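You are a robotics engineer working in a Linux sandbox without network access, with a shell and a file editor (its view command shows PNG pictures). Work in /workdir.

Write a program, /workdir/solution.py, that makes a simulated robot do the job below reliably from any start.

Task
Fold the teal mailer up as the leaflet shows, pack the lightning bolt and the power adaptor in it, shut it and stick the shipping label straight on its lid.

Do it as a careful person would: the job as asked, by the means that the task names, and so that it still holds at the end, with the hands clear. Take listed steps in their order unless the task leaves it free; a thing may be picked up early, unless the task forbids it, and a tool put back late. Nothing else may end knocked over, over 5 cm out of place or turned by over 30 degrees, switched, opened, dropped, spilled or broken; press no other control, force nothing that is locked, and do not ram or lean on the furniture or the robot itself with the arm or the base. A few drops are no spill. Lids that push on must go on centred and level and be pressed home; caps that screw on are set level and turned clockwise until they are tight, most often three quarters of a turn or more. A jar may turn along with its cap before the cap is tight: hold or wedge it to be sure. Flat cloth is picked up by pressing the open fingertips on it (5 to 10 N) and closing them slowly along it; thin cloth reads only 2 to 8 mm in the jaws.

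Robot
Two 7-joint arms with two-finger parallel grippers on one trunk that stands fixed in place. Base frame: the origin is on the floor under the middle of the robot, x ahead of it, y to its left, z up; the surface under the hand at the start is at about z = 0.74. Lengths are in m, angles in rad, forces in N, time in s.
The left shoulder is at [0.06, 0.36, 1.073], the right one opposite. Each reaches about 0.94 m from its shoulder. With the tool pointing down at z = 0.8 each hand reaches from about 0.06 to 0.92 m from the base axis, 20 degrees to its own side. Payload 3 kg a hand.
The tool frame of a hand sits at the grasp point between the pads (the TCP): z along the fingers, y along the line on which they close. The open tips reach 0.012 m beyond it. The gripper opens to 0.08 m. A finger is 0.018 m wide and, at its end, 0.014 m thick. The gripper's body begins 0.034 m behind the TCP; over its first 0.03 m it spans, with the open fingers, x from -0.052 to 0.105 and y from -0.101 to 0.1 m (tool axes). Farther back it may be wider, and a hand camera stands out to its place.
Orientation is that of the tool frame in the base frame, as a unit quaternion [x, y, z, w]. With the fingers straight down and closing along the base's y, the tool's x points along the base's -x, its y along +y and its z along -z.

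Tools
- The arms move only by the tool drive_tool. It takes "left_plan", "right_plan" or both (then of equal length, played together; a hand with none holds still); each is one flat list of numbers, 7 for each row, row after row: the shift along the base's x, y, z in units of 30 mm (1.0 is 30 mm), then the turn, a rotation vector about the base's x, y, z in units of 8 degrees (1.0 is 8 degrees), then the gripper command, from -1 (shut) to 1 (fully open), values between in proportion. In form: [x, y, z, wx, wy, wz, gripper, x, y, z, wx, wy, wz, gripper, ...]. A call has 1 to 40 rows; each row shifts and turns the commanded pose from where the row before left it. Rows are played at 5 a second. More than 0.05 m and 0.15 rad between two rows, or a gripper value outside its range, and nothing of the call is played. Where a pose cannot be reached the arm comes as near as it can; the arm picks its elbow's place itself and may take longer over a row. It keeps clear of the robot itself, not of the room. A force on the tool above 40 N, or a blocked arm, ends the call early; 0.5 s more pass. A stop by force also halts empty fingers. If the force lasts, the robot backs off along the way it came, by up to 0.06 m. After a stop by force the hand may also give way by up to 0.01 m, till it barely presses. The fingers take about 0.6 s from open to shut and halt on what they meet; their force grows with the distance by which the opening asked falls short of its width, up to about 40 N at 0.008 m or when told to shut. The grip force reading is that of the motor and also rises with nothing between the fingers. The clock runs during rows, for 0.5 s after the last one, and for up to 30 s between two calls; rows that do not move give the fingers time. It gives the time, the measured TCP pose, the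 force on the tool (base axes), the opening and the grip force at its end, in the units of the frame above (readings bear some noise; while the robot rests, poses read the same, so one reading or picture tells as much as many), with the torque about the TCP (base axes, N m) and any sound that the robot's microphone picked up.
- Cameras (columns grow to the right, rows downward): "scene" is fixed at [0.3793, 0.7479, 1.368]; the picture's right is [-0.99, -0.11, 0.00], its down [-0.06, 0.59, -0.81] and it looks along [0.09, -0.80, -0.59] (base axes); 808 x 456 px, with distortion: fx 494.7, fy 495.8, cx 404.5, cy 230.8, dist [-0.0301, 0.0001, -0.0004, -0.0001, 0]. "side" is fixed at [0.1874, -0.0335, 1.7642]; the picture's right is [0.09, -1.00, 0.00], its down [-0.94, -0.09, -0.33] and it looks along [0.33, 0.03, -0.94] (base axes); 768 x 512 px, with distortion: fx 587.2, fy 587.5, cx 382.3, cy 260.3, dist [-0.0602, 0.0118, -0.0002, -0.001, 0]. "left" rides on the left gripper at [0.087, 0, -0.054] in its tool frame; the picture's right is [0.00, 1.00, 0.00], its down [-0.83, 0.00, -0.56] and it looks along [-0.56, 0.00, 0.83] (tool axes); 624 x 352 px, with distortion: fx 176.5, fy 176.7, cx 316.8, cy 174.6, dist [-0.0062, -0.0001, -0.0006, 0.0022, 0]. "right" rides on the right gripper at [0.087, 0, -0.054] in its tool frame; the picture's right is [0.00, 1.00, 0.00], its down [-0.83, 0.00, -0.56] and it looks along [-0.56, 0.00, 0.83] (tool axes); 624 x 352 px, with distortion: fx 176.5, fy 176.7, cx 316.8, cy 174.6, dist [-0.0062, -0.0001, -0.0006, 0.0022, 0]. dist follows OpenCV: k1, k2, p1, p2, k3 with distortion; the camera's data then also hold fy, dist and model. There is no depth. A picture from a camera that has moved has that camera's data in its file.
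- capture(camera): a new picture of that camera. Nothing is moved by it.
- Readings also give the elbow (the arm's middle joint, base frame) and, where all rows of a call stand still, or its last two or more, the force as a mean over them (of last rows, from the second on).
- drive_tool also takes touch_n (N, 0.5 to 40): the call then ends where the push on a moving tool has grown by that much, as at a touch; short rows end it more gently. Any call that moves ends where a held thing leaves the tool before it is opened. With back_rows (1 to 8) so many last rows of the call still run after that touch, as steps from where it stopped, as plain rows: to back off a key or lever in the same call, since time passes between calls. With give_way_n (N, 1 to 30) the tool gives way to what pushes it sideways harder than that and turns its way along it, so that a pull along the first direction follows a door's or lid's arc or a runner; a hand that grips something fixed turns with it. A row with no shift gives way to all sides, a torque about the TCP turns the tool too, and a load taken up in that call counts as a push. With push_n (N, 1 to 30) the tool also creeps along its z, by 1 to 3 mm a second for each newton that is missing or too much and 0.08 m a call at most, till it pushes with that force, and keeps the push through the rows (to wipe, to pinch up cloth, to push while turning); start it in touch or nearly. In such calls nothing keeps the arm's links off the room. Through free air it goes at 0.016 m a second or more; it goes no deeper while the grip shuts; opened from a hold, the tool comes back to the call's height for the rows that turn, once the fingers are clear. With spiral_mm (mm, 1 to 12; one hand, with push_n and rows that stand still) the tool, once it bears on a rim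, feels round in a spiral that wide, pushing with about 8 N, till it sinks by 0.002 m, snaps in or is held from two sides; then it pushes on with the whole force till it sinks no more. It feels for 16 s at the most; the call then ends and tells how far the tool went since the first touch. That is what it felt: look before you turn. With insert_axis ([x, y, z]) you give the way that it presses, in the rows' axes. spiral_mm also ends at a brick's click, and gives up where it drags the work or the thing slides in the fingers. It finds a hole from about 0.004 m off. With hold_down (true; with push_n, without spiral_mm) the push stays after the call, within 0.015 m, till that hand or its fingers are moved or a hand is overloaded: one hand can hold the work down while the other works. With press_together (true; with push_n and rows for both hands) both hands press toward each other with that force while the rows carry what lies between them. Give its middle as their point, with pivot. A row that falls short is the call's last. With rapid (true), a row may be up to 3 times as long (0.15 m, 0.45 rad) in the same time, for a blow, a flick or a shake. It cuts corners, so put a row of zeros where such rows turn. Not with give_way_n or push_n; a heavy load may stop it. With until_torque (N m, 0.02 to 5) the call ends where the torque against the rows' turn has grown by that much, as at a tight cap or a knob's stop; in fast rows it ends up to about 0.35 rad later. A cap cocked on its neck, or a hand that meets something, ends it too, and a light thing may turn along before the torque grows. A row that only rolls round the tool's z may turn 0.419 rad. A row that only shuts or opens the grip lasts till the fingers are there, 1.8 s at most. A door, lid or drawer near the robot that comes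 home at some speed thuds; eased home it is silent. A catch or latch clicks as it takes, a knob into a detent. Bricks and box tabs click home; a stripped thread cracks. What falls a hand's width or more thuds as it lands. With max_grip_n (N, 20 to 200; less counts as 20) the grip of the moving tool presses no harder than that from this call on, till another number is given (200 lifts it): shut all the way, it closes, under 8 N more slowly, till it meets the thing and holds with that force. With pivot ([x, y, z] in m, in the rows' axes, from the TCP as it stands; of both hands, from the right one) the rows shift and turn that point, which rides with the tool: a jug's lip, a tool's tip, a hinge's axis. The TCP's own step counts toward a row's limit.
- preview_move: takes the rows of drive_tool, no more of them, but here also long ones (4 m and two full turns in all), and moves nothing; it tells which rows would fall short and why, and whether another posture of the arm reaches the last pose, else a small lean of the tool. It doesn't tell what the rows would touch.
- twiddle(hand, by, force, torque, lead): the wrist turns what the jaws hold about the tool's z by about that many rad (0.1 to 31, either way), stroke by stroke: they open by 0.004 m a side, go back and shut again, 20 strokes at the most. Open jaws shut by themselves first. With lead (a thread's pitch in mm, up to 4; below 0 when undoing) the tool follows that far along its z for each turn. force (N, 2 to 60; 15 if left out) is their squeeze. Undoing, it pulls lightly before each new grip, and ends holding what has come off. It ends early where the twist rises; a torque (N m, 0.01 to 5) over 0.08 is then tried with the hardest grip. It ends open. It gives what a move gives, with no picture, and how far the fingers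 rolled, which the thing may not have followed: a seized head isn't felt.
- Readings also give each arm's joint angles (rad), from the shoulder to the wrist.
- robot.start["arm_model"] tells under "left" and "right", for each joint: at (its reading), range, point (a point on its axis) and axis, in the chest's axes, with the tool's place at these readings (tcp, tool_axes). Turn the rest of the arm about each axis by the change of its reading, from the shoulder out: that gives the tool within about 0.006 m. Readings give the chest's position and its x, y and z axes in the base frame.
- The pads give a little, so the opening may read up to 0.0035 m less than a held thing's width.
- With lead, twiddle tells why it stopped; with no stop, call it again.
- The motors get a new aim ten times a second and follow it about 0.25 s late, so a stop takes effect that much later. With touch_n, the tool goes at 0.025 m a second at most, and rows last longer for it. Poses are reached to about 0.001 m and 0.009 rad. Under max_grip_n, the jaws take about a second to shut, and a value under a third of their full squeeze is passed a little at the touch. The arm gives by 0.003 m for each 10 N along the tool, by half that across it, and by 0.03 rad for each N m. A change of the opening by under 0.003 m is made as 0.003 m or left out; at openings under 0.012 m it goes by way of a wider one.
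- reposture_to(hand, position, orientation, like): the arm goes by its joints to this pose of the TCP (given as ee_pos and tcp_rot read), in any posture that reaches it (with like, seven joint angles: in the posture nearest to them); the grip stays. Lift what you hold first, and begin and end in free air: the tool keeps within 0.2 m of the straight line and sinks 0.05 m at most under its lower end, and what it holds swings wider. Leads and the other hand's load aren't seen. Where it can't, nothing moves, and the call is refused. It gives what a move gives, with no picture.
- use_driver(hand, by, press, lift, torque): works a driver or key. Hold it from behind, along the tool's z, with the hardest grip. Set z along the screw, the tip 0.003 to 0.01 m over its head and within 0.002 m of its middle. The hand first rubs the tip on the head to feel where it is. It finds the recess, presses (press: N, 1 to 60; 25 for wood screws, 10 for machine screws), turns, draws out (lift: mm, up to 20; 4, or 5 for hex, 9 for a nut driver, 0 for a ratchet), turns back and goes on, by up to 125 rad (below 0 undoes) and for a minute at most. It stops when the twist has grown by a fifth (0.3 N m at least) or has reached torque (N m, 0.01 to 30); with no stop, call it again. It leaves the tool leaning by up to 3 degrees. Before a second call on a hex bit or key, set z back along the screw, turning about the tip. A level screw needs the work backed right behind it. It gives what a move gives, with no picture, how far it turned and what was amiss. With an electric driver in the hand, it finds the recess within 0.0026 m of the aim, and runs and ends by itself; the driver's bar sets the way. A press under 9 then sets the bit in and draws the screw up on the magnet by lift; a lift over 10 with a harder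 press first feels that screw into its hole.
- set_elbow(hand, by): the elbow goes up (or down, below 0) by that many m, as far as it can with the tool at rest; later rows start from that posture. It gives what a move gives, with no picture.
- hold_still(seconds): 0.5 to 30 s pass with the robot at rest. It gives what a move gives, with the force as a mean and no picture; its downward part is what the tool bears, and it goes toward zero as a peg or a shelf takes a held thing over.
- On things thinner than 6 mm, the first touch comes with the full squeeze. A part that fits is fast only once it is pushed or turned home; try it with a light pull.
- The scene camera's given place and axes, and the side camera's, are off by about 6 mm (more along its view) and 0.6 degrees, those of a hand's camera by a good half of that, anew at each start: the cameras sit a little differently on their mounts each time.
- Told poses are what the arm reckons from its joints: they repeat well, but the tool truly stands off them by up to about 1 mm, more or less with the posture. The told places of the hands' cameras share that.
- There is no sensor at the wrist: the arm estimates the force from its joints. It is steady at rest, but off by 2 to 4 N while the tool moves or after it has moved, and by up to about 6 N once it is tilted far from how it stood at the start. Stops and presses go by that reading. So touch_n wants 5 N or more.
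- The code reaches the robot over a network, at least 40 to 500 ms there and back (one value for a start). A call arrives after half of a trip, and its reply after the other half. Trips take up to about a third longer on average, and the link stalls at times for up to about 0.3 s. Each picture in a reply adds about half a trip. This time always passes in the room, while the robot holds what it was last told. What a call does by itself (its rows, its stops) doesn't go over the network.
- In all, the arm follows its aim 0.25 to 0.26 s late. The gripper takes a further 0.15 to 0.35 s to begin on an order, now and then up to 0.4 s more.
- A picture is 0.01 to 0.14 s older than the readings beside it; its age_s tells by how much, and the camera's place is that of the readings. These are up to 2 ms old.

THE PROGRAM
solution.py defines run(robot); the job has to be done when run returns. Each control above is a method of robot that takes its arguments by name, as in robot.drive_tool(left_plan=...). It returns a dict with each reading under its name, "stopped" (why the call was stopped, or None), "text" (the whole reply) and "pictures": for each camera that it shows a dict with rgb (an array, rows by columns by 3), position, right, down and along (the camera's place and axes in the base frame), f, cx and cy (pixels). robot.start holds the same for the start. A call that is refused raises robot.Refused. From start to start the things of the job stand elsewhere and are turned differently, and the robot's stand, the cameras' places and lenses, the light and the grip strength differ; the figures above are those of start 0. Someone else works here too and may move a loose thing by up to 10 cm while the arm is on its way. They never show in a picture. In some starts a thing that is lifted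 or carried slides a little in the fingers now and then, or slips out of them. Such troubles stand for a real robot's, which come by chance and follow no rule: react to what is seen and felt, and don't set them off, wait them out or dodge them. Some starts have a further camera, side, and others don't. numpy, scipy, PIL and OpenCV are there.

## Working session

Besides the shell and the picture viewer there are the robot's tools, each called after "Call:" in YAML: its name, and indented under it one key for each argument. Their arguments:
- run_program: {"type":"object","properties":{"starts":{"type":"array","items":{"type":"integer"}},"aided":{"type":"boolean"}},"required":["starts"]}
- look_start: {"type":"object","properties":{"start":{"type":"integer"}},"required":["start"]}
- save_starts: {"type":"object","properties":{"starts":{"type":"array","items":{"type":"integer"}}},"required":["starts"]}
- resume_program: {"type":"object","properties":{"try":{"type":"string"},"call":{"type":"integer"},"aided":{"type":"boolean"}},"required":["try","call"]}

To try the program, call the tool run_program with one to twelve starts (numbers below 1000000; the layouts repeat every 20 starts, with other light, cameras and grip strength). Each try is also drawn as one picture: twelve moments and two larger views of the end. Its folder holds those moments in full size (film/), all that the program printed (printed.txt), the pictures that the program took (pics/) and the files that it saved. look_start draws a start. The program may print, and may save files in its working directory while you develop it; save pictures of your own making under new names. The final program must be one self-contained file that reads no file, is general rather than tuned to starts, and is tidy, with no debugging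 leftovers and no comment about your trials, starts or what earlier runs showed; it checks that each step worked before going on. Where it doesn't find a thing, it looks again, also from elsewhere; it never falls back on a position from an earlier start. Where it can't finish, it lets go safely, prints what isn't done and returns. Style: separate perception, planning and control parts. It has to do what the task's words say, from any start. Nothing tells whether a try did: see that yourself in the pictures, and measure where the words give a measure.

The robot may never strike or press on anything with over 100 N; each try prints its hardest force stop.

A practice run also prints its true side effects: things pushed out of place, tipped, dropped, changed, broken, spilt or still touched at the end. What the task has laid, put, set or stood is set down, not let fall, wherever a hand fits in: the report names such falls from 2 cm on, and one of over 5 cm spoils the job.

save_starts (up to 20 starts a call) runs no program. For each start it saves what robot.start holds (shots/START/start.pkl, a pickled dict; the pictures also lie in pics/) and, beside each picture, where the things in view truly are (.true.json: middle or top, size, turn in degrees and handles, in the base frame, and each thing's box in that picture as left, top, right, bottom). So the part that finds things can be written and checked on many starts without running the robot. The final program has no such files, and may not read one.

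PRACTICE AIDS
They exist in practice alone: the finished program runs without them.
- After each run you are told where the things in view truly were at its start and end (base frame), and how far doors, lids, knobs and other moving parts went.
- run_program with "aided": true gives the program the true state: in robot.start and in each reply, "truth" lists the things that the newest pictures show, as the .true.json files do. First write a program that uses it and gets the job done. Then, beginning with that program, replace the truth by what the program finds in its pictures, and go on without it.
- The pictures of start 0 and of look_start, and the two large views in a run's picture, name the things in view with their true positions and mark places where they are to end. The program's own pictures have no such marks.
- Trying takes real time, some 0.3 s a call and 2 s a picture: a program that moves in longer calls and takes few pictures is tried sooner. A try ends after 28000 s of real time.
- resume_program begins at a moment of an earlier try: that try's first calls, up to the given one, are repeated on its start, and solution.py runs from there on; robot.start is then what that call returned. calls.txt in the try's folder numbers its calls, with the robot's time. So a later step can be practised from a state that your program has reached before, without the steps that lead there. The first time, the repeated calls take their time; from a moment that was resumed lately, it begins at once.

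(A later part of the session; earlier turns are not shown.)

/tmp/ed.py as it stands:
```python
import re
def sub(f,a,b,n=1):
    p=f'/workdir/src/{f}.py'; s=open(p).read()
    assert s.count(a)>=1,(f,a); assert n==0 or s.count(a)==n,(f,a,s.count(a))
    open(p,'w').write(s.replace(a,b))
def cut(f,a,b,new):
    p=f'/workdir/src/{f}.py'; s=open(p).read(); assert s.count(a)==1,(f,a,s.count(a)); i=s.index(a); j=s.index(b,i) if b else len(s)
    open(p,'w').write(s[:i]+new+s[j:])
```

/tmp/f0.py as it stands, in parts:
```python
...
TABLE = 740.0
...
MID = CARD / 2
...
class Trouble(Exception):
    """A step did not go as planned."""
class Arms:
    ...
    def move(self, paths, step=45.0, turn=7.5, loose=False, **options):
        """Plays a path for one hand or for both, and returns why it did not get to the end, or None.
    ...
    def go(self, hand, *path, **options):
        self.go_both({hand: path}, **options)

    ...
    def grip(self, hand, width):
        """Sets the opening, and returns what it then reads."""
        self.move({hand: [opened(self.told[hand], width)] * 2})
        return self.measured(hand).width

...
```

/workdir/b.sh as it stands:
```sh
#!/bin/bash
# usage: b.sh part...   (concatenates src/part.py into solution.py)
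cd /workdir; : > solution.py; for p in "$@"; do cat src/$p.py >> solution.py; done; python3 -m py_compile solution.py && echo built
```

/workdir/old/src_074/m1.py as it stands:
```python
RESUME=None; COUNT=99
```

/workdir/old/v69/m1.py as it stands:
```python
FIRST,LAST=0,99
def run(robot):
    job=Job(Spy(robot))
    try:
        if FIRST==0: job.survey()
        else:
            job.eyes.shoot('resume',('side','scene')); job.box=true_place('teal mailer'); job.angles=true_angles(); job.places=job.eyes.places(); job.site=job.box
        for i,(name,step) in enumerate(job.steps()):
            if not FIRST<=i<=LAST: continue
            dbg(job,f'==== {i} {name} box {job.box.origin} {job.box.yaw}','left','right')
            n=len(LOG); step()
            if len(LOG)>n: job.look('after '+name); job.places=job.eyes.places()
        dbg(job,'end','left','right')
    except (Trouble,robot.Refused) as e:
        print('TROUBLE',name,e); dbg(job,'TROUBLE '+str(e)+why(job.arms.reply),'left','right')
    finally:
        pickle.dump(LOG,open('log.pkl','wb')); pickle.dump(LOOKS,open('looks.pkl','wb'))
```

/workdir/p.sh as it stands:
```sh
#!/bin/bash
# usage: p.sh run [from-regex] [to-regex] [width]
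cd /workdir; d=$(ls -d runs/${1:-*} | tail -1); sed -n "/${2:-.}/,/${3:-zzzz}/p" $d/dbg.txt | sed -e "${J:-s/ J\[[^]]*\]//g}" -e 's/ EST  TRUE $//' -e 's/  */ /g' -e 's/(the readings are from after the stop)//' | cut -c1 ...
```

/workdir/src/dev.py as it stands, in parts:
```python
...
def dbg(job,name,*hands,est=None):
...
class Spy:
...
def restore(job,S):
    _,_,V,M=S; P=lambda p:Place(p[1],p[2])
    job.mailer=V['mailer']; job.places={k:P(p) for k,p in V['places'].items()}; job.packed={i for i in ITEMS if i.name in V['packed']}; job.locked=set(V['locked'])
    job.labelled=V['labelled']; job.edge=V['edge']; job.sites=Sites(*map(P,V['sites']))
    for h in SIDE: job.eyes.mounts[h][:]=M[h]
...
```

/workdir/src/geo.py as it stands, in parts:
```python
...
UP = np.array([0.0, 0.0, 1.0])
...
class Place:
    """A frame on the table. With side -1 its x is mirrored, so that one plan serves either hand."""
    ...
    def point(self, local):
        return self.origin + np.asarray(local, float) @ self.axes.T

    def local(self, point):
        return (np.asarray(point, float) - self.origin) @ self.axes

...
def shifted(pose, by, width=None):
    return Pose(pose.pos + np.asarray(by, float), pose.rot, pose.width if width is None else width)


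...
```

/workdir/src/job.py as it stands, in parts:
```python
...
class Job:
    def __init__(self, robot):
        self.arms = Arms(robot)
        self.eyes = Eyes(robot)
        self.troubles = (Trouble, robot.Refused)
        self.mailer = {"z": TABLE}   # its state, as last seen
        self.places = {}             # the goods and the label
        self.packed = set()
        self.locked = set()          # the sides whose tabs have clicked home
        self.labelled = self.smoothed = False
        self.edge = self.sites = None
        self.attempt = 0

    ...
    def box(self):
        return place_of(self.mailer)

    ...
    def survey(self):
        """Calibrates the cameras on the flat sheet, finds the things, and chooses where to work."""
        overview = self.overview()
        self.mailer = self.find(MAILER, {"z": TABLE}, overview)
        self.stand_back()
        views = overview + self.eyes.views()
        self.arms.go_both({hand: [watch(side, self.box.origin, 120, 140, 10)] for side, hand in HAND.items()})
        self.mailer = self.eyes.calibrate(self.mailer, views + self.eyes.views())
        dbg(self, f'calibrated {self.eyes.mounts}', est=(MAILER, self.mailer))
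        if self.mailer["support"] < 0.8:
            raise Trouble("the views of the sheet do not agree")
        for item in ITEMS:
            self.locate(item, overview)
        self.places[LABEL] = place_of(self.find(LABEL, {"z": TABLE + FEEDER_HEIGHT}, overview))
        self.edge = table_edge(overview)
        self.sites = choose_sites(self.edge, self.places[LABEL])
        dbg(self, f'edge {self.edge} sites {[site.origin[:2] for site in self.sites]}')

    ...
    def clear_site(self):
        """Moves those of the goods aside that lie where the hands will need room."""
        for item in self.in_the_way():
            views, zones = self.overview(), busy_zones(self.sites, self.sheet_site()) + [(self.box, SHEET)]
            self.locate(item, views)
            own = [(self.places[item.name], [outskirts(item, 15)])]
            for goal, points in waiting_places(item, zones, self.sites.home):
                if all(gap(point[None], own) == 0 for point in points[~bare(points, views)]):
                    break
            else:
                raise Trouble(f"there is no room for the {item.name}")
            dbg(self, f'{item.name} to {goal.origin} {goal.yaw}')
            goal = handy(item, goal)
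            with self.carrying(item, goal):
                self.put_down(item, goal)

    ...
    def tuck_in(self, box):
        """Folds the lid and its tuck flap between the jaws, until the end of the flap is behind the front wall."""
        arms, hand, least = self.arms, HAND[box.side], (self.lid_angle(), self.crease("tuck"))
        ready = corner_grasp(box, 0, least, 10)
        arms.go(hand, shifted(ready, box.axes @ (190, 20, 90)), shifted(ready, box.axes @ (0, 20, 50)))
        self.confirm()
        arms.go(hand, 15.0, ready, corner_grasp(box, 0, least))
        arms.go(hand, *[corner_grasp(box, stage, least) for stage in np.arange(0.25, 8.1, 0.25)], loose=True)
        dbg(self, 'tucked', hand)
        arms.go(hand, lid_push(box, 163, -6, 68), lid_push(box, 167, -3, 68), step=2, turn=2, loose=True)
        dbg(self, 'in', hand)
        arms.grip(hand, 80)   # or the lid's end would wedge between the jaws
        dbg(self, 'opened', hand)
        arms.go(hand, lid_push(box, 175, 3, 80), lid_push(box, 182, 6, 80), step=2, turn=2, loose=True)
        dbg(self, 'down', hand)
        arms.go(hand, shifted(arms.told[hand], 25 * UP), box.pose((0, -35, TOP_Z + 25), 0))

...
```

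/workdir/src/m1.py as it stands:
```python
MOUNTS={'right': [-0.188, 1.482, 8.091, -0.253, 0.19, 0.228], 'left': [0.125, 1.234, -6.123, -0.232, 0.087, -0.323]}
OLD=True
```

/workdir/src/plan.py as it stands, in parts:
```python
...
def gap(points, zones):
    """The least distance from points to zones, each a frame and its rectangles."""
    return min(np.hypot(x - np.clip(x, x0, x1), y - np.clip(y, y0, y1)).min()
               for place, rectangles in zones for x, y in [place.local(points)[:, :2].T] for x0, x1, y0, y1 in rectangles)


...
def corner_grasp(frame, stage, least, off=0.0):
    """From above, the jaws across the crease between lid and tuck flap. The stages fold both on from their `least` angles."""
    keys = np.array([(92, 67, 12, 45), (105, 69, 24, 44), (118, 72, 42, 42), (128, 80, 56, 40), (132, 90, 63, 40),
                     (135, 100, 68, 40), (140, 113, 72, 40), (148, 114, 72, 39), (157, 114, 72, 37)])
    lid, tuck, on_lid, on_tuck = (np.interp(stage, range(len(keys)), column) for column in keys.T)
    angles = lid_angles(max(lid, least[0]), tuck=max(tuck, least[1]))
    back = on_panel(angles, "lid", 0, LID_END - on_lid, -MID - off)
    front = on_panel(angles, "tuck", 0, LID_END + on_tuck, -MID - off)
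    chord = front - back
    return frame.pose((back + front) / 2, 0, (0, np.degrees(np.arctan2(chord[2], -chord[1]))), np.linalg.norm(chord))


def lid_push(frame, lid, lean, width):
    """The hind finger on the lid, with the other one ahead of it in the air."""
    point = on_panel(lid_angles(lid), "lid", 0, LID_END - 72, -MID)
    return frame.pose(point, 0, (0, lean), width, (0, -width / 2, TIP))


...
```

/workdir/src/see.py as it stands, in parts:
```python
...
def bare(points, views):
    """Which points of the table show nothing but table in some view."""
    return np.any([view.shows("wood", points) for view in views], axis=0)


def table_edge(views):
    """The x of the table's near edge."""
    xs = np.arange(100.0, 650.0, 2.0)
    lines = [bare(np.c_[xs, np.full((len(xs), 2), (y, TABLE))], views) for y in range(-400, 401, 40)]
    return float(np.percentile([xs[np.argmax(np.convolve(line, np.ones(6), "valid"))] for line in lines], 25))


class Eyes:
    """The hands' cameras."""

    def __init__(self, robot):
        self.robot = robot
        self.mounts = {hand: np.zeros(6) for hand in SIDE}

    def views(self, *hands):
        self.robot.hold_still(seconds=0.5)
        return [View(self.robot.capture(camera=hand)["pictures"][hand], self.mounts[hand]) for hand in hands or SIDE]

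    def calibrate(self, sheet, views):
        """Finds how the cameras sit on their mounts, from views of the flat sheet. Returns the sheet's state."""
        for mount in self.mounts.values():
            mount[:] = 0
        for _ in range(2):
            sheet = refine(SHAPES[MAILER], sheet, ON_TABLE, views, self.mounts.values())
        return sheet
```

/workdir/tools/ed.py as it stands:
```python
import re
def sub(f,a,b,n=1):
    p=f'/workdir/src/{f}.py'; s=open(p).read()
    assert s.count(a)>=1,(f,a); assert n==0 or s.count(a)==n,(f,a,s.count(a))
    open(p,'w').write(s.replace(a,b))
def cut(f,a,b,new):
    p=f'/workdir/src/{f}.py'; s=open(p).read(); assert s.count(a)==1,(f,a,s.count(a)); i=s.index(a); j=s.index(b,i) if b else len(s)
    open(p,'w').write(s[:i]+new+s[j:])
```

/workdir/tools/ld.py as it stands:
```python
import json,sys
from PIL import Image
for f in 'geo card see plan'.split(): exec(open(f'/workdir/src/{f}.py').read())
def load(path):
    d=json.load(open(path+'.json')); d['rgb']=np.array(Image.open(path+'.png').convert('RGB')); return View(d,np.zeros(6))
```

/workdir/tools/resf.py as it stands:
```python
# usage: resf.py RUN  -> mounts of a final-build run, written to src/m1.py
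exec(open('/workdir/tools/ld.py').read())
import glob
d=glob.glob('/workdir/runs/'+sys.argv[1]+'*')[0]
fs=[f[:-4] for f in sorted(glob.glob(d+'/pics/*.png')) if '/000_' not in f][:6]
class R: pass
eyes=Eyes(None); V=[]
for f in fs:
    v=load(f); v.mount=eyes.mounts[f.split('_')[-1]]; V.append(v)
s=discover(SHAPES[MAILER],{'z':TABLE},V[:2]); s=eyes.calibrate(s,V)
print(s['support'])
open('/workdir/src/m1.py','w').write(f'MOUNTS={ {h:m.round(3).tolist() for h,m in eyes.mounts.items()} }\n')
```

```bash
cd /workdir; cat > src/t4.py <<'EOF'

def run(robot):
    job=Job(Spy(robot)); arms=job.arms; hand='right'
    try:
        job.mailer={'x':485.0,'y':6,'z':TABLE,'yaw':-90}; box=job.box
        arms.told[hand]=corner_grasp(box,8,(0,0)); dbg(job,f'told {box.local(arms.told[hand].pos)}',hand)
        if OLD:
            keys = (163, -6, 68), (169, -2, 68), (175, 3, 80), (182, 6, 80)
            for key in keys:
                s=arms.move({hand:[lid_push(box,*key)]},step=2,turn=2,loose=True); dbg(job,f'{key} {s}',hand)
                if key[0]==169: robot.capture(camera='scene'); robot.capture(camera='left')
        else:
            arms.go(hand, lid_push(box, 163, -6, 68), lid_push(box, 167, -3, 68), step=2, turn=2, loose=True)
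            dbg(job, 'in', hand)
            arms.grip(hand, 80)
            dbg(job, 'opened', hand)
            arms.go(hand, lid_push(box, 175, 3, 80), lid_push(box, 182, 6, 80), step=2, turn=2, loose=True)
            dbg(job, 'down', hand)
    except Exception: dbg(job,"CRASH "+traceback.format_exc()[-400:])
EOF
./b.sh geo card see plan ctl job dev m1 t4
```

```text
built
```

Call:
resume_program:
  try: "086_start213"
  call: 516
  aided: true

```text
start 213: the program ran to its end; ended at 1078 s after 6 calls; force stops 0; side effects: order box lid is still touched; order box flap is still touched; picture: runs/091_start213/film.png
truly, at the start (base frame, m): teal mailer middle [0.335, -0.046, 0.741], turned -76.0 degrees; lightning bolt middle [0.588, 0.245, 0.748], turned 178.0 degrees; teal mailer inside top [0.339, -0.045, 0.743], turned -76.0 degrees; power adaptor middle [0.417, 0.265, 0.751], turned 141.0 degrees; shipping label middle [0.457, -0.395, 0.815], turned -69.0 degrees; label feeder middle [0.492, -0.381, 0.777], turned -69.0 degrees; teal mailer right inner wall middle [0.38, -0.235, 0.741], turned to 0.0 degrees (shut 90.0, open 0.0); teal mailer right wall top middle [0.372, -0.202, 0.741], turned to 0.0 degrees (shut 90.0, open 0.0); teal mailer right back ear middle [0.446, -0.138, 0.741], turned to 0.0 degrees (shut 90.0, open 0.0); teal mailer left lid wing middle [0.48, 0.097, 0.741], turned to 0.0 degrees (shut 90.0, open 0.0); teal mailer right outer wall middle [0.364, -0.168, 0.741], turned to -0.0 degrees (shut 90.0, open 0.0); teal mailer right lid wing middle [0.529, -0.108, 0.741], turned to 0.0 degrees (shut 90.0, open 0.0); teal mailer left back ear middle [0.392, 0.086, 0.741], turned to 0.0 degrees (shut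 90.0, open 0.0); teal mailer right front ear middle [0.278, -0.178, 0.741], turned to -0.0 degrees (shut 90.0, open 0.0); teal mailer left inner wall middle [0.289, 0.142, 0.741], turned to 0.0 degrees (shut 90.0, open 0.0); teal mailer tuck flap middle [0.585, 0.014, 0.741], turned to -0.0 degrees (shut 90.0, open 0.0)
truly, at the end (base frame, m): teal mailer middle [0.48, 0.005, 0.741], turned -90.0 degrees; lightning bolt middle [0.477, 0.028, 0.751], turned 134.0 degrees; teal mailer inside top [0.484, 0.005, 0.743], turned -90.0 degrees; power adaptor middle [0.472, -0.032, 0.754], turned 180.0 degrees; shipping label middle [0.457, -0.395, 0.815], turned -69.0 degrees; teal mailer lid middle [0.482, 0.005, 0.82], turned to 71.9 degrees (shut 90.0, open 0.0); teal mailer tuck flap middle [0.428, 0.006, 0.808], turned to 103.7 degrees (shut 90.0, open 0.0); teal mailer front wall middle [0.423, 0.006, 0.773], turned to 90.6 degrees (shut 90.0, open 0.0); teal mailer left lid wing middle [0.476, 0.086, 0.798], turned to 93.6 degrees (shut 90.0, open 0.0); teal mailer right lid wing middle [0.474, -0.075, 0.798], turned to 94.4 degrees (shut 90.0, open 0.0); teal mailer back wall middle [0.535, 0.005, 0.773], turned to 91.2 degrees (shut 90.0, open 0.0); teal mailer left wall top middle [0.48, 0.096, 0.805], turned to 87.1 degrees (shut 90.0, open 0.0); teal mailer right wall top middle [0.479, -0.085, 0.805], turned to 89.1 degrees (shut 90.0, open 0.0); teal mailer left inner wall middle [0.48, 0.092, 0.774], turned to 92.2 degrees (shut 90.0, open 0.0); teal mailer right inner wall middle [0.479, -0.081, 0.774], turned to 90.2 degrees (shut 90.0, open 0.0); teal mailer left outer wall middle [0.48, 0.099, 0.773], turned to 89.6 degrees (shut 90.0, open 0.0)
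truly, parts that move: teal mailer right inner wall turns from 90 (shut) to 0 (open) degrees: 0 at the start, 0 to 90.2 on the way, 90.2 at the end; teal mailer right wall top turns from 90 (shut) to 0 (open) degrees: 0 at the start, 0 to 89.2 on the way, 89.1 at the end; teal mailer right back ear turns from 90 (shut) to 0 (open) degrees: 0 at the start, 0 to 0 on the way, 0 at the end; teal mailer left lid wing turns from 90 (shut) to 0 (open) degrees: 0 at the start, 0 to 93.6 on the way, 93.6 at the end; teal mailer right outer wall turns from 90 (shut) to 0 (open) degrees: -0 at the start, -0 to -0 on the way, -0 at the end; teal mailer right lid wing turns from 90 (shut) to 0 (open) degrees: 0 at the start, 0 to 94.4 on the way, 94.4 at the end; teal mailer left back ear turns from 90 (shut) to 0 (open) degrees: 0 at the start, 0 to 0 on the way, 0 at the end; teal mailer right front ear turns from 90 (shut) to 0 (open) degrees: -0 at the start, -0 to -0 on the way, -0 at the end
```

```bash
cd /workdir; ./p.sh '091*' . zzz 250
```

```text
1073 #1 told [ -0. -12.4 87.6]: r[ 0.2 -13.4 87. ] w69.0 F[ 2.9 -0.6 8.9] box[ 1. -5. 1.] -90/0 b=91 f=91 lw=94 l=61 rw=94 t=122
1074 #2 (163, -6, 68) None: r[ 0.2 -13.8 87.2] w69.3 F[ 1.6 -0.3 12.9] box[ 1. -5. 1.] -90/0 b=91 f=91 lw=94 l=63 rw=94 t=121
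1075 #3 (169, -2, 68) None: r[ -0. -13.8 89.2] w70.0 F[ 4.9 -2. 20.5] box[ 1. -5. 1.] -90/0 b=91 f=91 lw=94 l=63 rw=94 t=120
1077 #4 (175, 3, 80) None: r[ -0.1 -17.8 86.9] w80.0 F[-0.2 2.5 12.5] box[ 1. -5. 1.] -90/0 b=91 f=91 lw=94 l=73 rw=94 t=104
1078 #5 (182, 6, 80) None: r[ -0.2 -17.3 88.6] w80.0 F[ 5.8 -1.1 23.7] box[ 1. -5. 1.] -90/0 b=91 f=91 lw=94 l=72 rw=94 t=104
```

```bash
cd /workdir; ls runs/091*/pics | tail -4; ls runs/091*/film; python3 -c "
from PIL import Image
import glob
a=Image.open(glob.glob('runs/091*/film.png')[0]); print(a.size)
L=Image.open(sorted(glob.glob('runs/091*/pics/*_left.png'))[-1]).crop((250,60,400,240)).resize((600,720),Image.LANCZOS)
S=Image.open(sorted(glob.glob('runs/091*/pics/*_scene.png'))[-1]); S=S.crop((270,130,470,330)).resize((720,720),Image.LANCZOS)
im=Image.new('RGB',(1320,720)); im.paste(L,(0,0)); im.paste(S,(600,0)); im.save('view/a.png')
"
```

```text
578_scene.json
578_scene.png
579_left.json
579_left.png
00_1066s.png
01_1066s.png
02_1066s.png
03_1076s.png
04_1076s.png
05_1076s.png
06_1076s.png
07_1076s.png
08_1076s.png
09_1078s.png
10_1078s.png
11_1078s.png
(1280, 1000)
```

View /workdir/view/a.png

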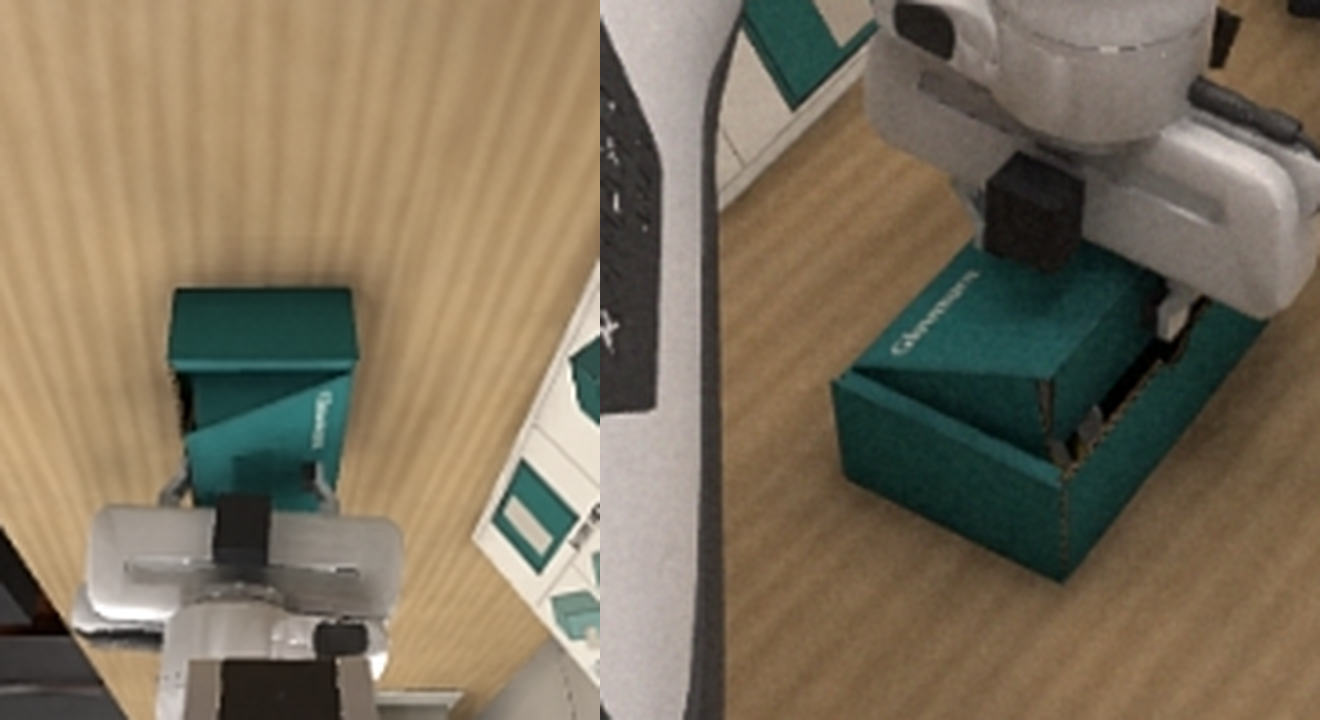

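```bash
cd /workdir; python3 - <<'EOF'
exec(open('tools/ed.py').read())
cut('job','        arms.go(hand, lid_push(box, 163, -6, 68), lid_push(box, 167','        arms.go(hand, shifted(arms.told[hand], 25 * UP)','''        keys = (161, -9, 60), (163, -6, 66), (166, -3, 72), (170, 0, 77), (182, 6, 77)
        for key in keys:
            arms.go(hand, lid_push(box, *key), step=1, turn=2, loose=True)
            dbg(self, f'{key}', hand)
''')
sub('plan','''(118, 72, 42, 42), (128, 80, 56, 40), (132, 90, 63, 40),
                     (135, 100, 68, 40), (140, 113, 72, 40), (148, 114, 72, 39), (157, 114, 72, 37)''','''(118, 72, 40, 42), (128, 80, 51, 40), (132, 90, 56, 40),
                     (135, 100, 59, 40), (140, 113, 61, 40), (148, 114, 61, 39), (157, 114, 61, 37)''')
sub('plan','LID_END - 72, -MID','LID_END - 61, -MID')
s=open('src/job.py').read()
a='''        arms.go(hand, *[corner_grasp(box, stage, least) for stage in np.arange(0.25, 8.1, 0.25)], loose=True)
'''
b='''        for q in (0,4,6):
            arms.go(hand, *[corner_grasp(box, stage, least) for stage in np.arange(0.25, 2.1 if q else 4.1, 0.25) + q], loose=True)
            dbg(self, f'stage {q}', hand)
'''
s=s.replace(a,b).replace('''        arms.go(hand, 15.0, ready, corner_grasp(box, 0, least))''','''        box = Place(box.origin + box.axes @ (0, BIAS, 0), box.yaw, box.side); ready = corner_grasp(box, 0, least, 10)
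        arms.go(hand, 15.0, ready, corner_grasp(box, 0, least))''')
open('src/jobx.py','w').write(s)
EOF
sed -i '/^OLD/d' src/m1.py; echo "OLD=False; BIAS=4" >> src/m1.py; ./b.sh geo card see plan ctl jobx dev m1 t3
```

```text
built
```

Call:
resume_program:
  try: "086_start213"
  call: 501
  aided: true

```text
start 213: the program ran to its end; ended at 1098 s after 35 calls; force stops 0; side effects: none; picture: runs/092_start213/film.png
truly, at the start (base frame, m): teal mailer middle [0.335, -0.046, 0.741], turned -76.0 degrees; lightning bolt middle [0.588, 0.245, 0.748], turned 178.0 degrees; teal mailer inside top [0.339, -0.045, 0.743], turned -76.0 degrees; power adaptor middle [0.417, 0.265, 0.751], turned 141.0 degrees; shipping label middle [0.457, -0.395, 0.815], turned -69.0 degrees; label feeder middle [0.492, -0.381, 0.777], turned -69.0 degrees; teal mailer right inner wall middle [0.38, -0.235, 0.741], turned to 0.0 degrees (shut 90.0, open 0.0); teal mailer right wall top middle [0.372, -0.202, 0.741], turned to 0.0 degrees (shut 90.0, open 0.0); teal mailer right back ear middle [0.446, -0.138, 0.741], turned to 0.0 degrees (shut 90.0, open 0.0); teal mailer left lid wing middle [0.48, 0.097, 0.741], turned to 0.0 degrees (shut 90.0, open 0.0); teal mailer right outer wall middle [0.364, -0.168, 0.741], turned to -0.0 degrees (shut 90.0, open 0.0); teal mailer right lid wing middle [0.529, -0.108, 0.741], turned to 0.0 degrees (shut 90.0, open 0.0); teal mailer left back ear middle [0.392, 0.086, 0.741], turned to 0.0 degrees (shut 90.0, open 0.0); teal mailer right front ear middle [0.278, -0.178, 0.741], turned to -0.0 degrees (shut 90.0, open 0.0); teal mailer left inner wall middle [0.289, 0.142, 0.741], turned to 0.0 degrees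 (shut 90.0, open 0.0); teal mailer tuck flap middle [0.585, 0.014, 0.741], turned to -0.0 degrees (shut 90.0, open 0.0)
truly, at the end (base frame, m): teal mailer middle [0.485, 0.006, 0.741], turned -90.0 degrees; lightning bolt middle [0.485, 0.03, 0.751], turned 135.0 degrees; teal mailer inside top [0.489, 0.006, 0.743], turned -90.0 degrees; power adaptor middle [0.481, -0.032, 0.754], turned 180.0 degrees; shipping label middle [0.457, -0.395, 0.815], turned -69.0 degrees; teal mailer right wall top middle [0.485, -0.084, 0.805], turned to 89.0 degrees (shut 90.0, open 0.0); teal mailer left wall top middle [0.486, 0.097, 0.805], turned to 86.8 degrees (shut 90.0, open 0.0); teal mailer right lid wing middle [0.486, -0.074, 0.779], turned to 94.4 degrees (shut 90.0, open 0.0); teal mailer right outer wall middle [0.485, -0.087, 0.773], turned to 89.6 degrees (shut 90.0, open 0.0); teal mailer left lid wing middle [0.487, 0.087, 0.779], turned to 93.6 degrees (shut 90.0, open 0.0); teal mailer left outer wall middle [0.486, 0.1, 0.773], turned to 89.6 degrees (shut 90.0, open 0.0); teal mailer right inner wall middle [0.485, -0.08, 0.774], turned to 90.3 degrees (shut 90.0, open 0.0); teal mailer left inner wall middle [0.486, 0.093, 0.774], turned to 92.6 degrees (shut 90.0, open 0.0); teal mailer lid middle [0.485, 0.006, 0.802], turned to 91.4 degrees (shut 90.0, open 0.0); teal mailer back wall middle [0.541, 0.006, 0.773], turned to 91.0 degrees (shut 90.0, open 0.0); label feeder middle [0.492, -0.381, 0.777], turned -69.0 degrees
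truly, parts that move: teal mailer right inner wall turns from 90 (shut) to 0 (open) degrees: 0 at the start, 0 to 90.3 on the way, 90.3 at the end; teal mailer right wall top turns from 90 (shut) to 0 (open) degrees: 0 at the start, 0 to 89.2 on the way, 89 at the end; teal mailer right back ear turns from 90 (shut) to 0 (open) degrees: 0 at the start, 0 to 0 on the way, 0 at the end; teal mailer left lid wing turns from 90 (shut) to 0 (open) degrees: 0 at the start, 0 to 93.8 on the way, 93.6 at the end; teal mailer right outer wall turns from 90 (shut) to 0 (open) degrees: -0 at the start, -0 to 89.6 on the way, 89.6 at the end; teal mailer right lid wing turns from 90 (shut) to 0 (open) degrees: 0 at the start, 0 to 94.6 on the way, 94.4 at the end; teal mailer left back ear turns from 90 (shut) to 0 (open) degrees: 0 at the start, 0 to 0 on the way, 0 at the end; teal mailer right front ear turns from 90 (shut) to 0 (open) degrees: -0 at the start, -0 to -0 on the way, -0 at the end
```

```bash
cd /workdir; ./p.sh '092*' . zzz 230
```

```text
1054 #12 look: sup 0.82 at(486,7,-90) err(0.6,1.6,0.6) EST b=89 f=91 lw=95 l=5 rw=96 t=66 TRUE b=90 lw=94 l=4 rw=95 t=66
1065 #18 confirm: sup 0.86 at(485,7,-90) err(0.2,2.1,0.5) EST b=89 f=91 lw=95 l=5 rw=96 t=66 TRUE b=90 f=91 lw=94 l=4 rw=95 t=66
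1074 #20 stage 0: r[ -0.8 -5. 126.2] w70.9 F[ 3.6 -0.2 2.1] box[ 2. -9. 1.] -90/0 b=91 f=91 lw=94 l=28 rw=94 t=110
1076 #21 stage 4: r[ -1.4 -5.3 112.3] w61.3 F[ 1.2 -2.2 7. ] box[1. 0. 1.] -90/0 b=91 f=91 lw=94 l=42 rw=94 t=118
1078 #22 stage 6: r[ -1.4 -13.8 92.4] w60.3 F[ 1.7 -3.3 8.4] box[1. 1. 1.] -90/0 b=91 f=91 lw=94 l=58 rw=94 t=120
1078 #22 tucked: r[ -1.4 -13.8 92.4] w60.3 F[ 1.7 -3.3 8.4] box[1. 1. 1.] -90/0 b=91 f=91 lw=94 l=58 rw=94 t=120
1079 #23 (161, -9, 60): r[ -1.4 -15. 92. ] w60.4 F[ 3.3 -3.7 10. ] box[1. 1. 1.] -90/0 b=91 f=91 lw=94 l=63 rw=94 t=117
1081 #24 (163, -6, 66): r[ -1. -17.2 91.2] w65.7 F[-0.3 0.9 7.4] box[1. 1. 1.] -90/0 b=91 f=91 lw=94 l=66 rw=94 t=108
1082 #25 (166, -3, 72): r[ -0.5 -20.7 89.8] w71.2 F[2.2 2.5 6. ] box[1. 0. 1.] -90/0 b=91 f=90 lw=94 l=70 rw=94 t=104
1084 #26 (170, 0, 77): r[ -1.1 -23.4 87.7] w77.5 F[2.1 0.7 6.7] box[ 1. -1. 1.] -90/0 b=91 f=90 lw=94 l=75 rw=94 t=101
1086 #27 (182, 6, 77): r[ -0.9 -23.1 82.4] w77.3 F[ 5.1 -2.7 8.3] box[ 1. -1. 1.] -90/0 b=91 f=89 lw=94 l=90 rw=94 t=90
1092 #30 pressed: r[ -0.9 -33.6 74.9] w0.0 F[ 4.1 -2.8 10.1] box[ 1. -1. 1.] -90/0 b=91 f=89 lw=94 l=91 rw=94 t=88
1097 #35 look: sup 0.92 at(486,8,-90) err(1.3,1.7,-0.2) EST b=90 f=90 lw=95 l=125 rw=96 t=109 TRUE b=91 f=89 lw=94 l=91 rw=94 t=88
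```

```bash
cd /workdir; awk '{printf "%s:%s:%s ", $1,$2,substr($4,1,3)}' runs/086_start215/calls.txt | tr ' ' '\n' | sed -n 385,445p | tr '\n' ' '; python3 tools/resf.py 086_start215;  echo "OLD=False; BIAS=-4" >> src/m1.py; ./b.sh geo card see plan ctl jobx dev m1 t3
```

```text
385:747.9:dri 386:751.5:hol 387:755.2:dri 388:756.7:set 389:759.3:hol 390:762.6:dri 391:763.8:dri 392:765.5:dri 393:768.8:dri 394:769.9:hol 395:770.0:cap 396:770.2:cap 397:773.8:dri 398:774.9:hol 399:775.0:cap 400:775.2:cap 401:781.4:dri 402:782.5:hol 403:782.6:cap 404:782.8:cap 405:784.4:dri 406:789.3:dri 407:791.1:dri 408:793.3:dri 409:796.3:dri 410:800.0:hol 411:803.6:dri 412:805.0:set 413:807.6:hol 414:810.2:dri 415:811.5:dri 416:813.1:dri 417:815.4:dri 418:816.6:hol 419:816.7:cap 420:816.9:cap 421:820.4:dri 422:821.5:hol 423:821.6:cap 424:821.8:cap 425:826.7:dri 426:832.9:dri 427:834.0:hol 428:834.1:cap 429:834.3:cap 430:837.2:dri 431:840.6:dri 432:844.3:hol 433:849.7:dri 434:856.1:dri 435:857.2:hol 436:857.4:cap 437:857.5:cap 438:861.2:dri 439:862.3:hol 440:862.5:cap 441:862.7:cap 442:868.1:dri 443:869.4:dri 444:872.2:dri 445:873.3:hol 0.9571428571428572
built
```

Call:
resume_program:
  try: "086_start215"
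  call: 434
  aided: true

```text
start 215: the program ran to its end; ended at 909 s after 35 calls; force stops 2, the hardest at 40 N; side effects: none; picture: runs/093_start215/film.png
truly, at the start (base frame, m): teal mailer middle [0.54, 0.118, 0.741], turned -104.0 degrees; lightning bolt middle [0.76, 0.286, 0.748], turned 38.0 degrees; teal mailer inside top [0.544, 0.117, 0.743], turned -104.0 degrees; power adaptor middle [0.825, 0.162, 0.751], turned 57.0 degrees; shipping label middle [0.676, -0.284, 0.815], turned -84.0 degrees; teal mailer left front ear middle [0.485, 0.251, 0.741], turned to -0.0 degrees (shut 90.0, open 0.0); teal mailer left wall top middle [0.58, 0.273, 0.741], turned to 0.0 degrees (shut 90.0, open 0.0); teal mailer left outer wall middle [0.571, 0.24, 0.741], turned to -0.0 degrees (shut 90.0, open 0.0); teal mailer left inner wall middle [0.588, 0.306, 0.741], turned to 0.0 degrees (shut 90.0, open 0.0); teal mailer front wall middle [0.455, 0.14, 0.741], turned to 0.0 degrees (shut 90.0, open 0.0); teal mailer left back ear middle [0.653, 0.208, 0.741], turned to 0.0 degrees (shut 90.0, open 0.0); label feeder middle [0.713, -0.28, 0.777], turned -84.0 degrees; teal mailer back wall middle [0.626, 0.097, 0.741], turned to -0.0 degrees (shut 90.0, open 0.0); teal mailer left lid wing middle [0.736, 0.177, 0.741], turned to 0.0 degrees (shut 90.0, open 0.0); teal mailer right front ear middle [0.428, 0.028, 0.741], turned to -0.0 degrees (shut 90.0, open 0.0); teal mailer right outer wall middle [0.509, -0.003, 0.741], turned to -0.0 degrees (shut 90.0, open 0.0)
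truly, at the end (base frame, m): teal mailer middle [0.471, 0.008, 0.741], turned -91.0 degrees; lightning bolt middle [0.471, 0.031, 0.751], turned 131.0 degrees; teal mailer inside top [0.475, 0.008, 0.743], turned -91.0 degrees; power adaptor middle [0.459, -0.031, 0.754], turned 177.0 degrees; shipping label middle [0.676, -0.284, 0.815], turned -84.0 degrees; teal mailer left wall top middle [0.472, 0.098, 0.805], turned to 86.9 degrees (shut 90.0, open 0.0); teal mailer right wall top middle [0.469, -0.082, 0.805], turned to 88.8 degrees (shut 90.0, open 0.0); teal mailer left lid wing middle [0.473, 0.089, 0.779], turned to 93.4 degrees (shut 90.0, open 0.0); teal mailer right lid wing middle [0.47, -0.073, 0.779], turned to 91.3 degrees (shut 90.0, open 0.0); teal mailer left outer wall middle [0.472, 0.102, 0.773], turned to 89.6 degrees (shut 90.0, open 0.0); teal mailer right outer wall middle [0.469, -0.085, 0.773], turned to 89.6 degrees (shut 90.0, open 0.0); teal mailer left inner wall middle [0.472, 0.095, 0.774], turned to 92.4 degrees (shut 90.0, open 0.0); teal mailer right inner wall middle [0.469, -0.078, 0.774], turned to 90.5 degrees (shut 90.0, open 0.0); teal mailer left back ear middle [0.503, 0.098, 0.771], turned to 89.5 degrees (shut 90.0, open 0.0); teal mailer left front ear middle [0.44, 0.099, 0.772], turned to 89.5 degrees (shut 90.0, open 0.0); teal mailer right back ear middle [0.5, -0.082, 0.771], turned to 89.5 degrees (shut 90.0, open 0.0)
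truly, parts that move: teal mailer left front ear turns from 90 (shut) to 0 (open) degrees: -0 at the start, -12.9 to 145.7 on the way, 89.5 at the end; teal mailer left wall top turns from 90 (shut) to 0 (open) degrees: 0 at the start, -0.3 to 89.5 on the way, 86.9 at the end; teal mailer left outer wall turns from 90 (shut) to 0 (open) degrees: -0 at the start, -0 to 90.4 on the way, 89.6 at the end; teal mailer left inner wall turns from 90 (shut) to 0 (open) degrees: 0 at the start, 0 to 121.6 on the way, 92.4 at the end; teal mailer front wall turns from 90 (shut) to 0 (open) degrees: 0 at the start, 0 to 142.6 on the way, 89.3 at the end; teal mailer left back ear turns from 90 (shut) to 0 (open) degrees: 0 at the start, -16.6 to 153.7 on the way, 89.5 at the end; teal mailer back wall turns from 90 (shut) to 0 (open) degrees: -0 at the start, -0.3 to 143.8 on the way, 90.9 at the end; teal mailer left lid wing turns from 90 (shut) to 0 (open) degrees: 0 at the start, -40.9 to 161.9 on the way, 93.4 at the end
```

```bash
cd /workdir; ./p.sh '093*' . zzz 230
```

```text
864 #12 look: sup 0.89 at(480,7,-91) err(0.7,0.2,0.1) EST b=89 f=90 lw=93 l=4 rw=93 t=67 TRUE lw=94 l=3 rw=92 t=68
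875 #18 confirm: sup 0.83 at(478,7,-91) err(-1.1,-0.1,-0.3) EST b=89 f=90 lw=93 l=4 rw=93 t=67 TRUE b=90 lw=94 l=3 rw=92 t=68
883 #20 stage 0: r[ -0.9 -14.8 128.1] w69.6 F[-0.8 -1.8 7.7] box[ -1. -18. 1.] -90/0 b=91 f=90 lw=94 l=26 rw=91 t=109
886 #21 stage 4: r[ -0.6 -14.6 112.2] w59.9 F[ 0.5 -3.2 6.7] box[ -2. -10. 1.] -91/0 b=91 f=90 lw=94 l=41 rw=91 t=119
888 #22 stage 6: r[ -0.6 -23.2 91.9] w60.2 F[ 0.8 -1.5 5.8] box[-2. -9. 1.] -91/0 b=91 f=90 lw=94 l=59 rw=91 t=120
888 #22 tucked: r[ -0.6 -23.2 91.9] w60.2 F[ 0.8 -1.5 5.8] box[-2. -9. 1.] -91/0 b=91 f=90 lw=94 l=59 rw=91 t=120
889 #23 (161, -9, 60): r[ -0.4 -24.6 91.9] w60.1 F[ 1.4 -2.5 7. ] box[-2. -9. 1.] -91/0 b=91 f=90 lw=93 l=63 rw=91 t=118
890 #24 (163, -6, 66): r[ -0.3 -26.9 91.3] w66.6 F[ 1.7 -0.8 5.9] box[-2. -8. 1.] -91/0 b=91 f=90 lw=93 l=65 rw=91 t=107
892 #25 (166, -3, 72): r[ 0.1 -30.4 89.3] w73.1 F[-1.1 0.1 2.8] box[-1. -9. 1.] -91/0 b=91 f=90 lw=93 l=70 rw=91 t=104
894 #26 (170, 0, 77): r[ 0.1 -32.9 87.4] w76.4 F[-1.1 0.5 1.8] box[-1. -9. 1.] -91/0 b=91 f=90 lw=93 l=75 rw=91 t=101
896 #27 (182, 6, 77): r[ 0.4 -32.4 82.3] w76.0 F[1.5 0.1 5.8] box[-1. -9. 1.] -91/0 b=91 f=89 lw=93 l=89 rw=91 t=91
902 #30 pressed: r[ 0. -35.1 74.6] w0.0 F[ 2.3 -1.4 9.2] box[-1. -9. 1.] -91/0 b=91 f=89 lw=93 l=92 rw=91 t=88
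908 #35 look: sup 0.90 at(470,8,-91) err(-1.1,0.2,-0.1) EST b=89 f=90 lw=93 l=84 rw=93 t=86 TRUE b=91 f=89 lw=93 l=92 rw=91 t=88
```

```bash
cd /workdir; python3 - <<'EOF'
exec(open('tools/ed.py').read())
cut('job','        keys = (161, -9, 60)','        arms.go(hand, shifted(arms.told[hand], 25 * UP)','''        keys = (161, -9, 62), (163, -6, 68), (166, -3, 74), (170, 0, 79), (182, 6, 79)
        arms.go(hand, *[lid_push(box, *key) for key in keys], step=1, turn=1, loose=True)
        dbg(self, 'down', hand)
''')
sub('plan','''(118, 72, 40, 42), (128, 80, 51, 40), (132, 90, 56, 40),
                     (135, 100, 59, 40), (140, 113, 61, 40), (148, 114, 61, 39), (157, 114, 61, 37)''','''(118, 72, 42, 42), (128, 80, 56, 40), (132, 90, 63, 40),
                     (135, 100, 63, 40), (140, 113, 63, 40), (148, 114, 63, 39), (157, 114, 63, 37)''')
sub('plan','LID_END - 61, -MID','LID_END - 63, -MID')
s=open('src/job.py').read()
a='''        arms.go(hand, *[corner_grasp(box, stage, least) for stage in np.arange(0.25, 8.1, 0.25)], loose=True)
'''
b='''        for q in (0,4,6):
            arms.go(hand, *[corner_grasp(box, stage, least) for stage in np.arange(0.25, 2.1 if q else 4.1, 0.25) + q], loose=True)
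            dbg(self, f'stage {q}', hand)
        if self.attempt == 0: raise Trouble('abort')
'''
s=s.replace(a,b).replace('''        arms.go(hand, 15.0, ready, corner_grasp(box, 0, least))''','''        arms.go(hand, 15.0, ready, corner_grasp(box, 0, least)); dbg(self,'on',hand)''')
open('src/jobx.py','w').write(s)
EOF
./b.sh geo card see plan ctl jobx dev m1 t3
```

```text
built
```

Call:
resume_program:
  try: "086_start215"
  call: 434
  aided: true

```text
start 215: the program ran to its end; ended at 929 s after 48 calls; force stops 0; side effects: none; picture: runs/094_start215/film.png
truly, at the start (base frame, m): teal mailer middle [0.54, 0.118, 0.741], turned -104.0 degrees; lightning bolt middle [0.76, 0.286, 0.748], turned 38.0 degrees; teal mailer inside top [0.544, 0.117, 0.743], turned -104.0 degrees; power adaptor middle [0.825, 0.162, 0.751], turned 57.0 degrees; shipping label middle [0.676, -0.284, 0.815], turned -84.0 degrees; teal mailer left front ear middle [0.485, 0.251, 0.741], turned to -0.0 degrees (shut 90.0, open 0.0); teal mailer left wall top middle [0.58, 0.273, 0.741], turned to 0.0 degrees (shut 90.0, open 0.0); teal mailer left outer wall middle [0.571, 0.24, 0.741], turned to -0.0 degrees (shut 90.0, open 0.0); teal mailer left inner wall middle [0.588, 0.306, 0.741], turned to 0.0 degrees (shut 90.0, open 0.0); teal mailer front wall middle [0.455, 0.14, 0.741], turned to 0.0 degrees (shut 90.0, open 0.0); teal mailer left back ear middle [0.653, 0.208, 0.741], turned to 0.0 degrees (shut 90.0, open 0.0); label feeder middle [0.713, -0.28, 0.777], turned -84.0 degrees; teal mailer back wall middle [0.626, 0.097, 0.741], turned to -0.0 degrees (shut 90.0, open 0.0); teal mailer left lid wing middle [0.736, 0.177, 0.741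], turned to 0.0 degrees (shut 90.0, open 0.0); teal mailer right front ear middle [0.428, 0.028, 0.741], turned to -0.0 degrees (shut 90.0, open 0.0); teal mailer right outer wall middle [0.509, -0.003, 0.741], turned to -0.0 degrees (shut 90.0, open 0.0)
truly, at the end (base frame, m): teal mailer middle [0.48, 0.007, 0.741], turned -91.0 degrees; lightning bolt middle [0.478, 0.032, 0.751], turned 131.0 degrees; teal mailer inside top [0.484, 0.007, 0.743], turned -91.0 degrees; power adaptor middle [0.467, -0.034, 0.754], turned 177.0 degrees; shipping label middle [0.676, -0.284, 0.815], turned -84.0 degrees; teal mailer left wall top middle [0.481, 0.097, 0.805], turned to 87.2 degrees (shut 90.0, open 0.0); teal mailer right wall top middle [0.479, -0.083, 0.805], turned to 88.9 degrees (shut 90.0, open 0.0); teal mailer left lid wing middle [0.482, 0.088, 0.779], turned to 93.4 degrees (shut 90.0, open 0.0); teal mailer right lid wing middle [0.48, -0.074, 0.779], turned to 91.2 degrees (shut 90.0, open 0.0); teal mailer left outer wall middle [0.481, 0.101, 0.773], turned to 89.6 degrees (shut 90.0, open 0.0); teal mailer right outer wall middle [0.479, -0.086, 0.773], turned to 89.6 degrees (shut 90.0, open 0.0); teal mailer left inner wall middle [0.481, 0.094, 0.774], turned to 92.1 degrees (shut 90.0, open 0.0); teal mailer right inner wall middle [0.479, -0.079, 0.774], turned to 90.4 degrees (shut 90.0, open 0.0); teal mailer lid middle [0.48, 0.007, 0.802], turned to 91.3 degrees (shut 90.0, open 0.0); teal mailer front wall middle [0.423, 0.008, 0.773], turned to 89.2 degrees (shut 90.0, open 0.0); teal mailer tuck flap middle [0.426, 0.008, 0.772], turned to 88.3 degrees (shut 90.0, open 0.0)
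truly, parts that move: teal mailer left front ear turns from 90 (shut) to 0 (open) degrees: -0 at the start, -0 to -0 on the way, -0 at the end; teal mailer left wall top turns from 90 (shut) to 0 (open) degrees: 0 at the start, 0 to 87.4 on the way, 87.2 at the end; teal mailer left outer wall turns from 90 (shut) to 0 (open) degrees: -0 at the start, -0 to 89.6 on the way, 89.6 at the end; teal mailer left inner wall turns from 90 (shut) to 0 (open) degrees: 0 at the start, 0 to 92.1 on the way, 92.1 at the end; teal mailer front wall turns from 90 (shut) to 0 (open) degrees: 0 at the start, 0 to 90.3 on the way, 89.2 at the end; teal mailer left back ear turns from 90 (shut) to 0 (open) degrees: 0 at the start, 0 to 0 on the way, 0 at the end; teal mailer back wall turns from 90 (shut) to 0 (open) degrees: -0 at the start, -0 to 91.2 on the way, 91.1 at the end; teal mailer left lid wing turns from 90 (shut) to 0 (open) degrees: 0 at the start, 0 to 93.7 on the way, 93.4 at the end
Trouble in shutting the lid: abort
```

```bash
cd /workdir; ./p.sh '094*' . zzz 230
```

```text
864 #12 look: sup 0.89 at(479,7,-91) err(0.5,0.1,0.1) EST b=89 f=90 lw=94 l=4 rw=93 t=67 TRUE b=90 f=90 lw=94 l=3 rw=92 t=68
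874 #18 confirm: sup 0.84 at(478,7,-91) err(-1.1,0.0,-0.3) EST b=89 f=90 lw=94 l=4 rw=93 t=67 TRUE b=90 f=90 lw=94 l=3 rw=92 t=68
878 #19 on: r[ -0.4 37.2 187. ] w52.6 F[ 0.9 1.8 -0.5] box[ 0. -0. 1.] -91/0 b=90 f=90 lw=94 l=3 rw=91 t=68
882 #20 stage 0: r[ -0.6 -6.1 123.7] w76.0 F[-0.5 1.3 4.7] box[ 0. -4. 1.] -91/0 b=91 f=90 lw=94 l=32 rw=91 t=102
884 #21 stage 4: r[ -0.3 -9.1 109.7] w62.5 F[ 0.4 -2.4 3.7] box[ 0. -6. 1.] -91/0 b=91 f=90 lw=94 l=43 rw=91 t=121
887 #22 stage 6: r[ -0.4 -17.6 92. ] w60.8 F[ 1.4 -0.9 6.1] box[-1. -3. 1.] -91/0 b=91 f=90 lw=94 l=59 rw=91 t=120
887 #22 TROUBLE abort: l[-305. -4.5 330. ] w0.0 F[0.6 0.4 1.6] r[ -0.4 -17.6 92. ] w60.8 F[ 1.4 -0.9 6.1] box[-1. -3. 1.] -91/0 b=91 f=90 lw=94 l=59 rw=91 t=120
893 #28 look: sup 0.81 at(478,7,-91) err(0.2,0.3,0.0) EST b=93 f=90 lw=94 l=30 rw=93 t=69 TRUE b=91 f=90 lw=94 l=31 rw=91 t=70
900 #34 confirm: sup 0.88 at(478,7,-91) err(0.1,0.0,0.1) EST b=93 f=90 lw=94 l=30 rw=93 t=69 TRUE b=91 f=90 lw=94 l=31 rw=91 t=70
904 #35 on: r[ 0.6 -18.5 158.3] w52.3 F[ 0.1 0.8 -0.2] box[ 0. -0. 1.] -91/0 b=91 f=90 lw=94 l=31 rw=91 t=73
907 #36 stage 0: r[ 0.5 -5.7 119.5] w76.0 F[ 0.7 -0.1 2.8] box[0. 1. 1.] -91/0 b=90 f=90 lw=94 l=43 rw=91 t=92
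910 #37 stage 4: r[ 0.2 -8.5 106.9] w62.9 F[-0.7 -1.5 2.3] box[0. 4. 1.] -91/0 b=91 f=90 lw=93 l=52 rw=91 t=110
912 #38 stage 6: r[ 0.4 -16.4 87.6] w61.4 F[ 0.5 -0.3 2.9] box[0. 5. 1.] -91/0 b=91 f=90 lw=93 l=68 rw=91 t=111
912 #38 tucked: r[ 0.4 -16.4 87.6] w61.4 F[ 0.5 -0.3 2.9] box[0. 5. 1.] -91/0 b=91 f=90 lw=93 l=68 rw=91 t=111
917 #39 down: r[ 0.7 -26.2 80.7] w77.7 F[0.4 1.3 6.7] box[0. 2. 1.] -91/0 b=91 f=89 lw=93 l=91 rw=91 t=88
923 #42 pressed: r[ 0.4 -34.3 74.2] w0.0 F[ 2.4 -1.8 9.2] box[0. 2. 1.] -91/0 b=91 f=89 lw=93 l=91 rw=91 t=88
928 #47 look: sup 0.89 at(479,7,-91) err(-1.1,0.1,0.2) EST b=90 f=90 lw=94 l=124 rw=93 t=109 TRUE b=91 f=89 lw=93 l=91 rw=91 t=88
```

```bash
cd /workdir; python3 - <<'EOF'
exec(open('tools/ed.py').read())
cut('see','def table_edge(views):','class Eyes','''def table_edges(views):
    """The x of the table's near edge, and the y of its left end where that is seen against the floor."""
    def first_bare(start, end):
        points = np.linspace((*start, TABLE), (*end, TABLE), 300)
        return points[np.argmax(np.convolve(bare(points, views), np.ones(6), "valid"))]

    near = np.percentile([first_bare((100, y), (700, y))[0] for y in range(-400, 401, 40)], 25)
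    left = np.median([first_bare((near + x, 800), (near + x, 200))[1] for x in range(20, 101, 10)])
    return float(near), float(left)


''')
sub('job','self.edge = self.sites = None','self.edge = self.left_end = self.sites = None')
sub('job','self.edge = table_edge(overview)','self.edge, self.left_end = table_edges(overview)')
sub('job','''                if all(gap(point[None], own) == 0 for point in points[~bare(points, views)]):''','''                if points[:, 1].max() < self.left_end and all(gap(point[None], own) == 0 for point in points[~bare(points, views)]):''')
sub('job',"f'edge {self.edge} sites","f'edge {self.edge} {self.left_end} sites")
sub('dev',"job.edge=V['edge'];","job.edge=V['edge']; job.left_end=V.get('left_end',600);")
EOF
cat > tools/edges.py <<'EOF'
exec(open('tools/ld.py').read())
import glob
for r in sorted(glob.glob('runs/086_start*'))+sorted(glob.glob('runs/084_start*')):
    V=[load(f[:-4]) for f in sorted(glob.glob(r+'/pics/*.png')) if '/000_' not in f][:2] if 0 else [load(f[:-4]) for f in [f for f in sorted(glob.glob(r+'/pics/*.png')) if '/000_' not in f][:2]]
    print(r[-3:],np.round(table_edges(V)),end='; ')
EOF
python3 tools/edges.py; echo "RESUME=None; COUNT=4" > src/m1.py; ./b.sh geo card see plan ctl job dev m1
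```

```text
200 [307. 551.]; 205 [399. 549.]; 210 [230. 497.]; 212 [395. 497.]; 213 [228. 445.]; 214 [255. 393.]; 215 [399. 453.]; 216 [299. 499.]; 218 [395. 507.]; 219 [349. 499.]; 101 [307. 549.]; 102 [246. 447.]; 103 [353. 497.]; 104 [351. 457.]; 106 [351. 503.]; 107 [303. 545.]; 108 [303. 543.]; 109 [303. 543.]; 111 [397. 501.]; 117 [257. 593.]; built
```

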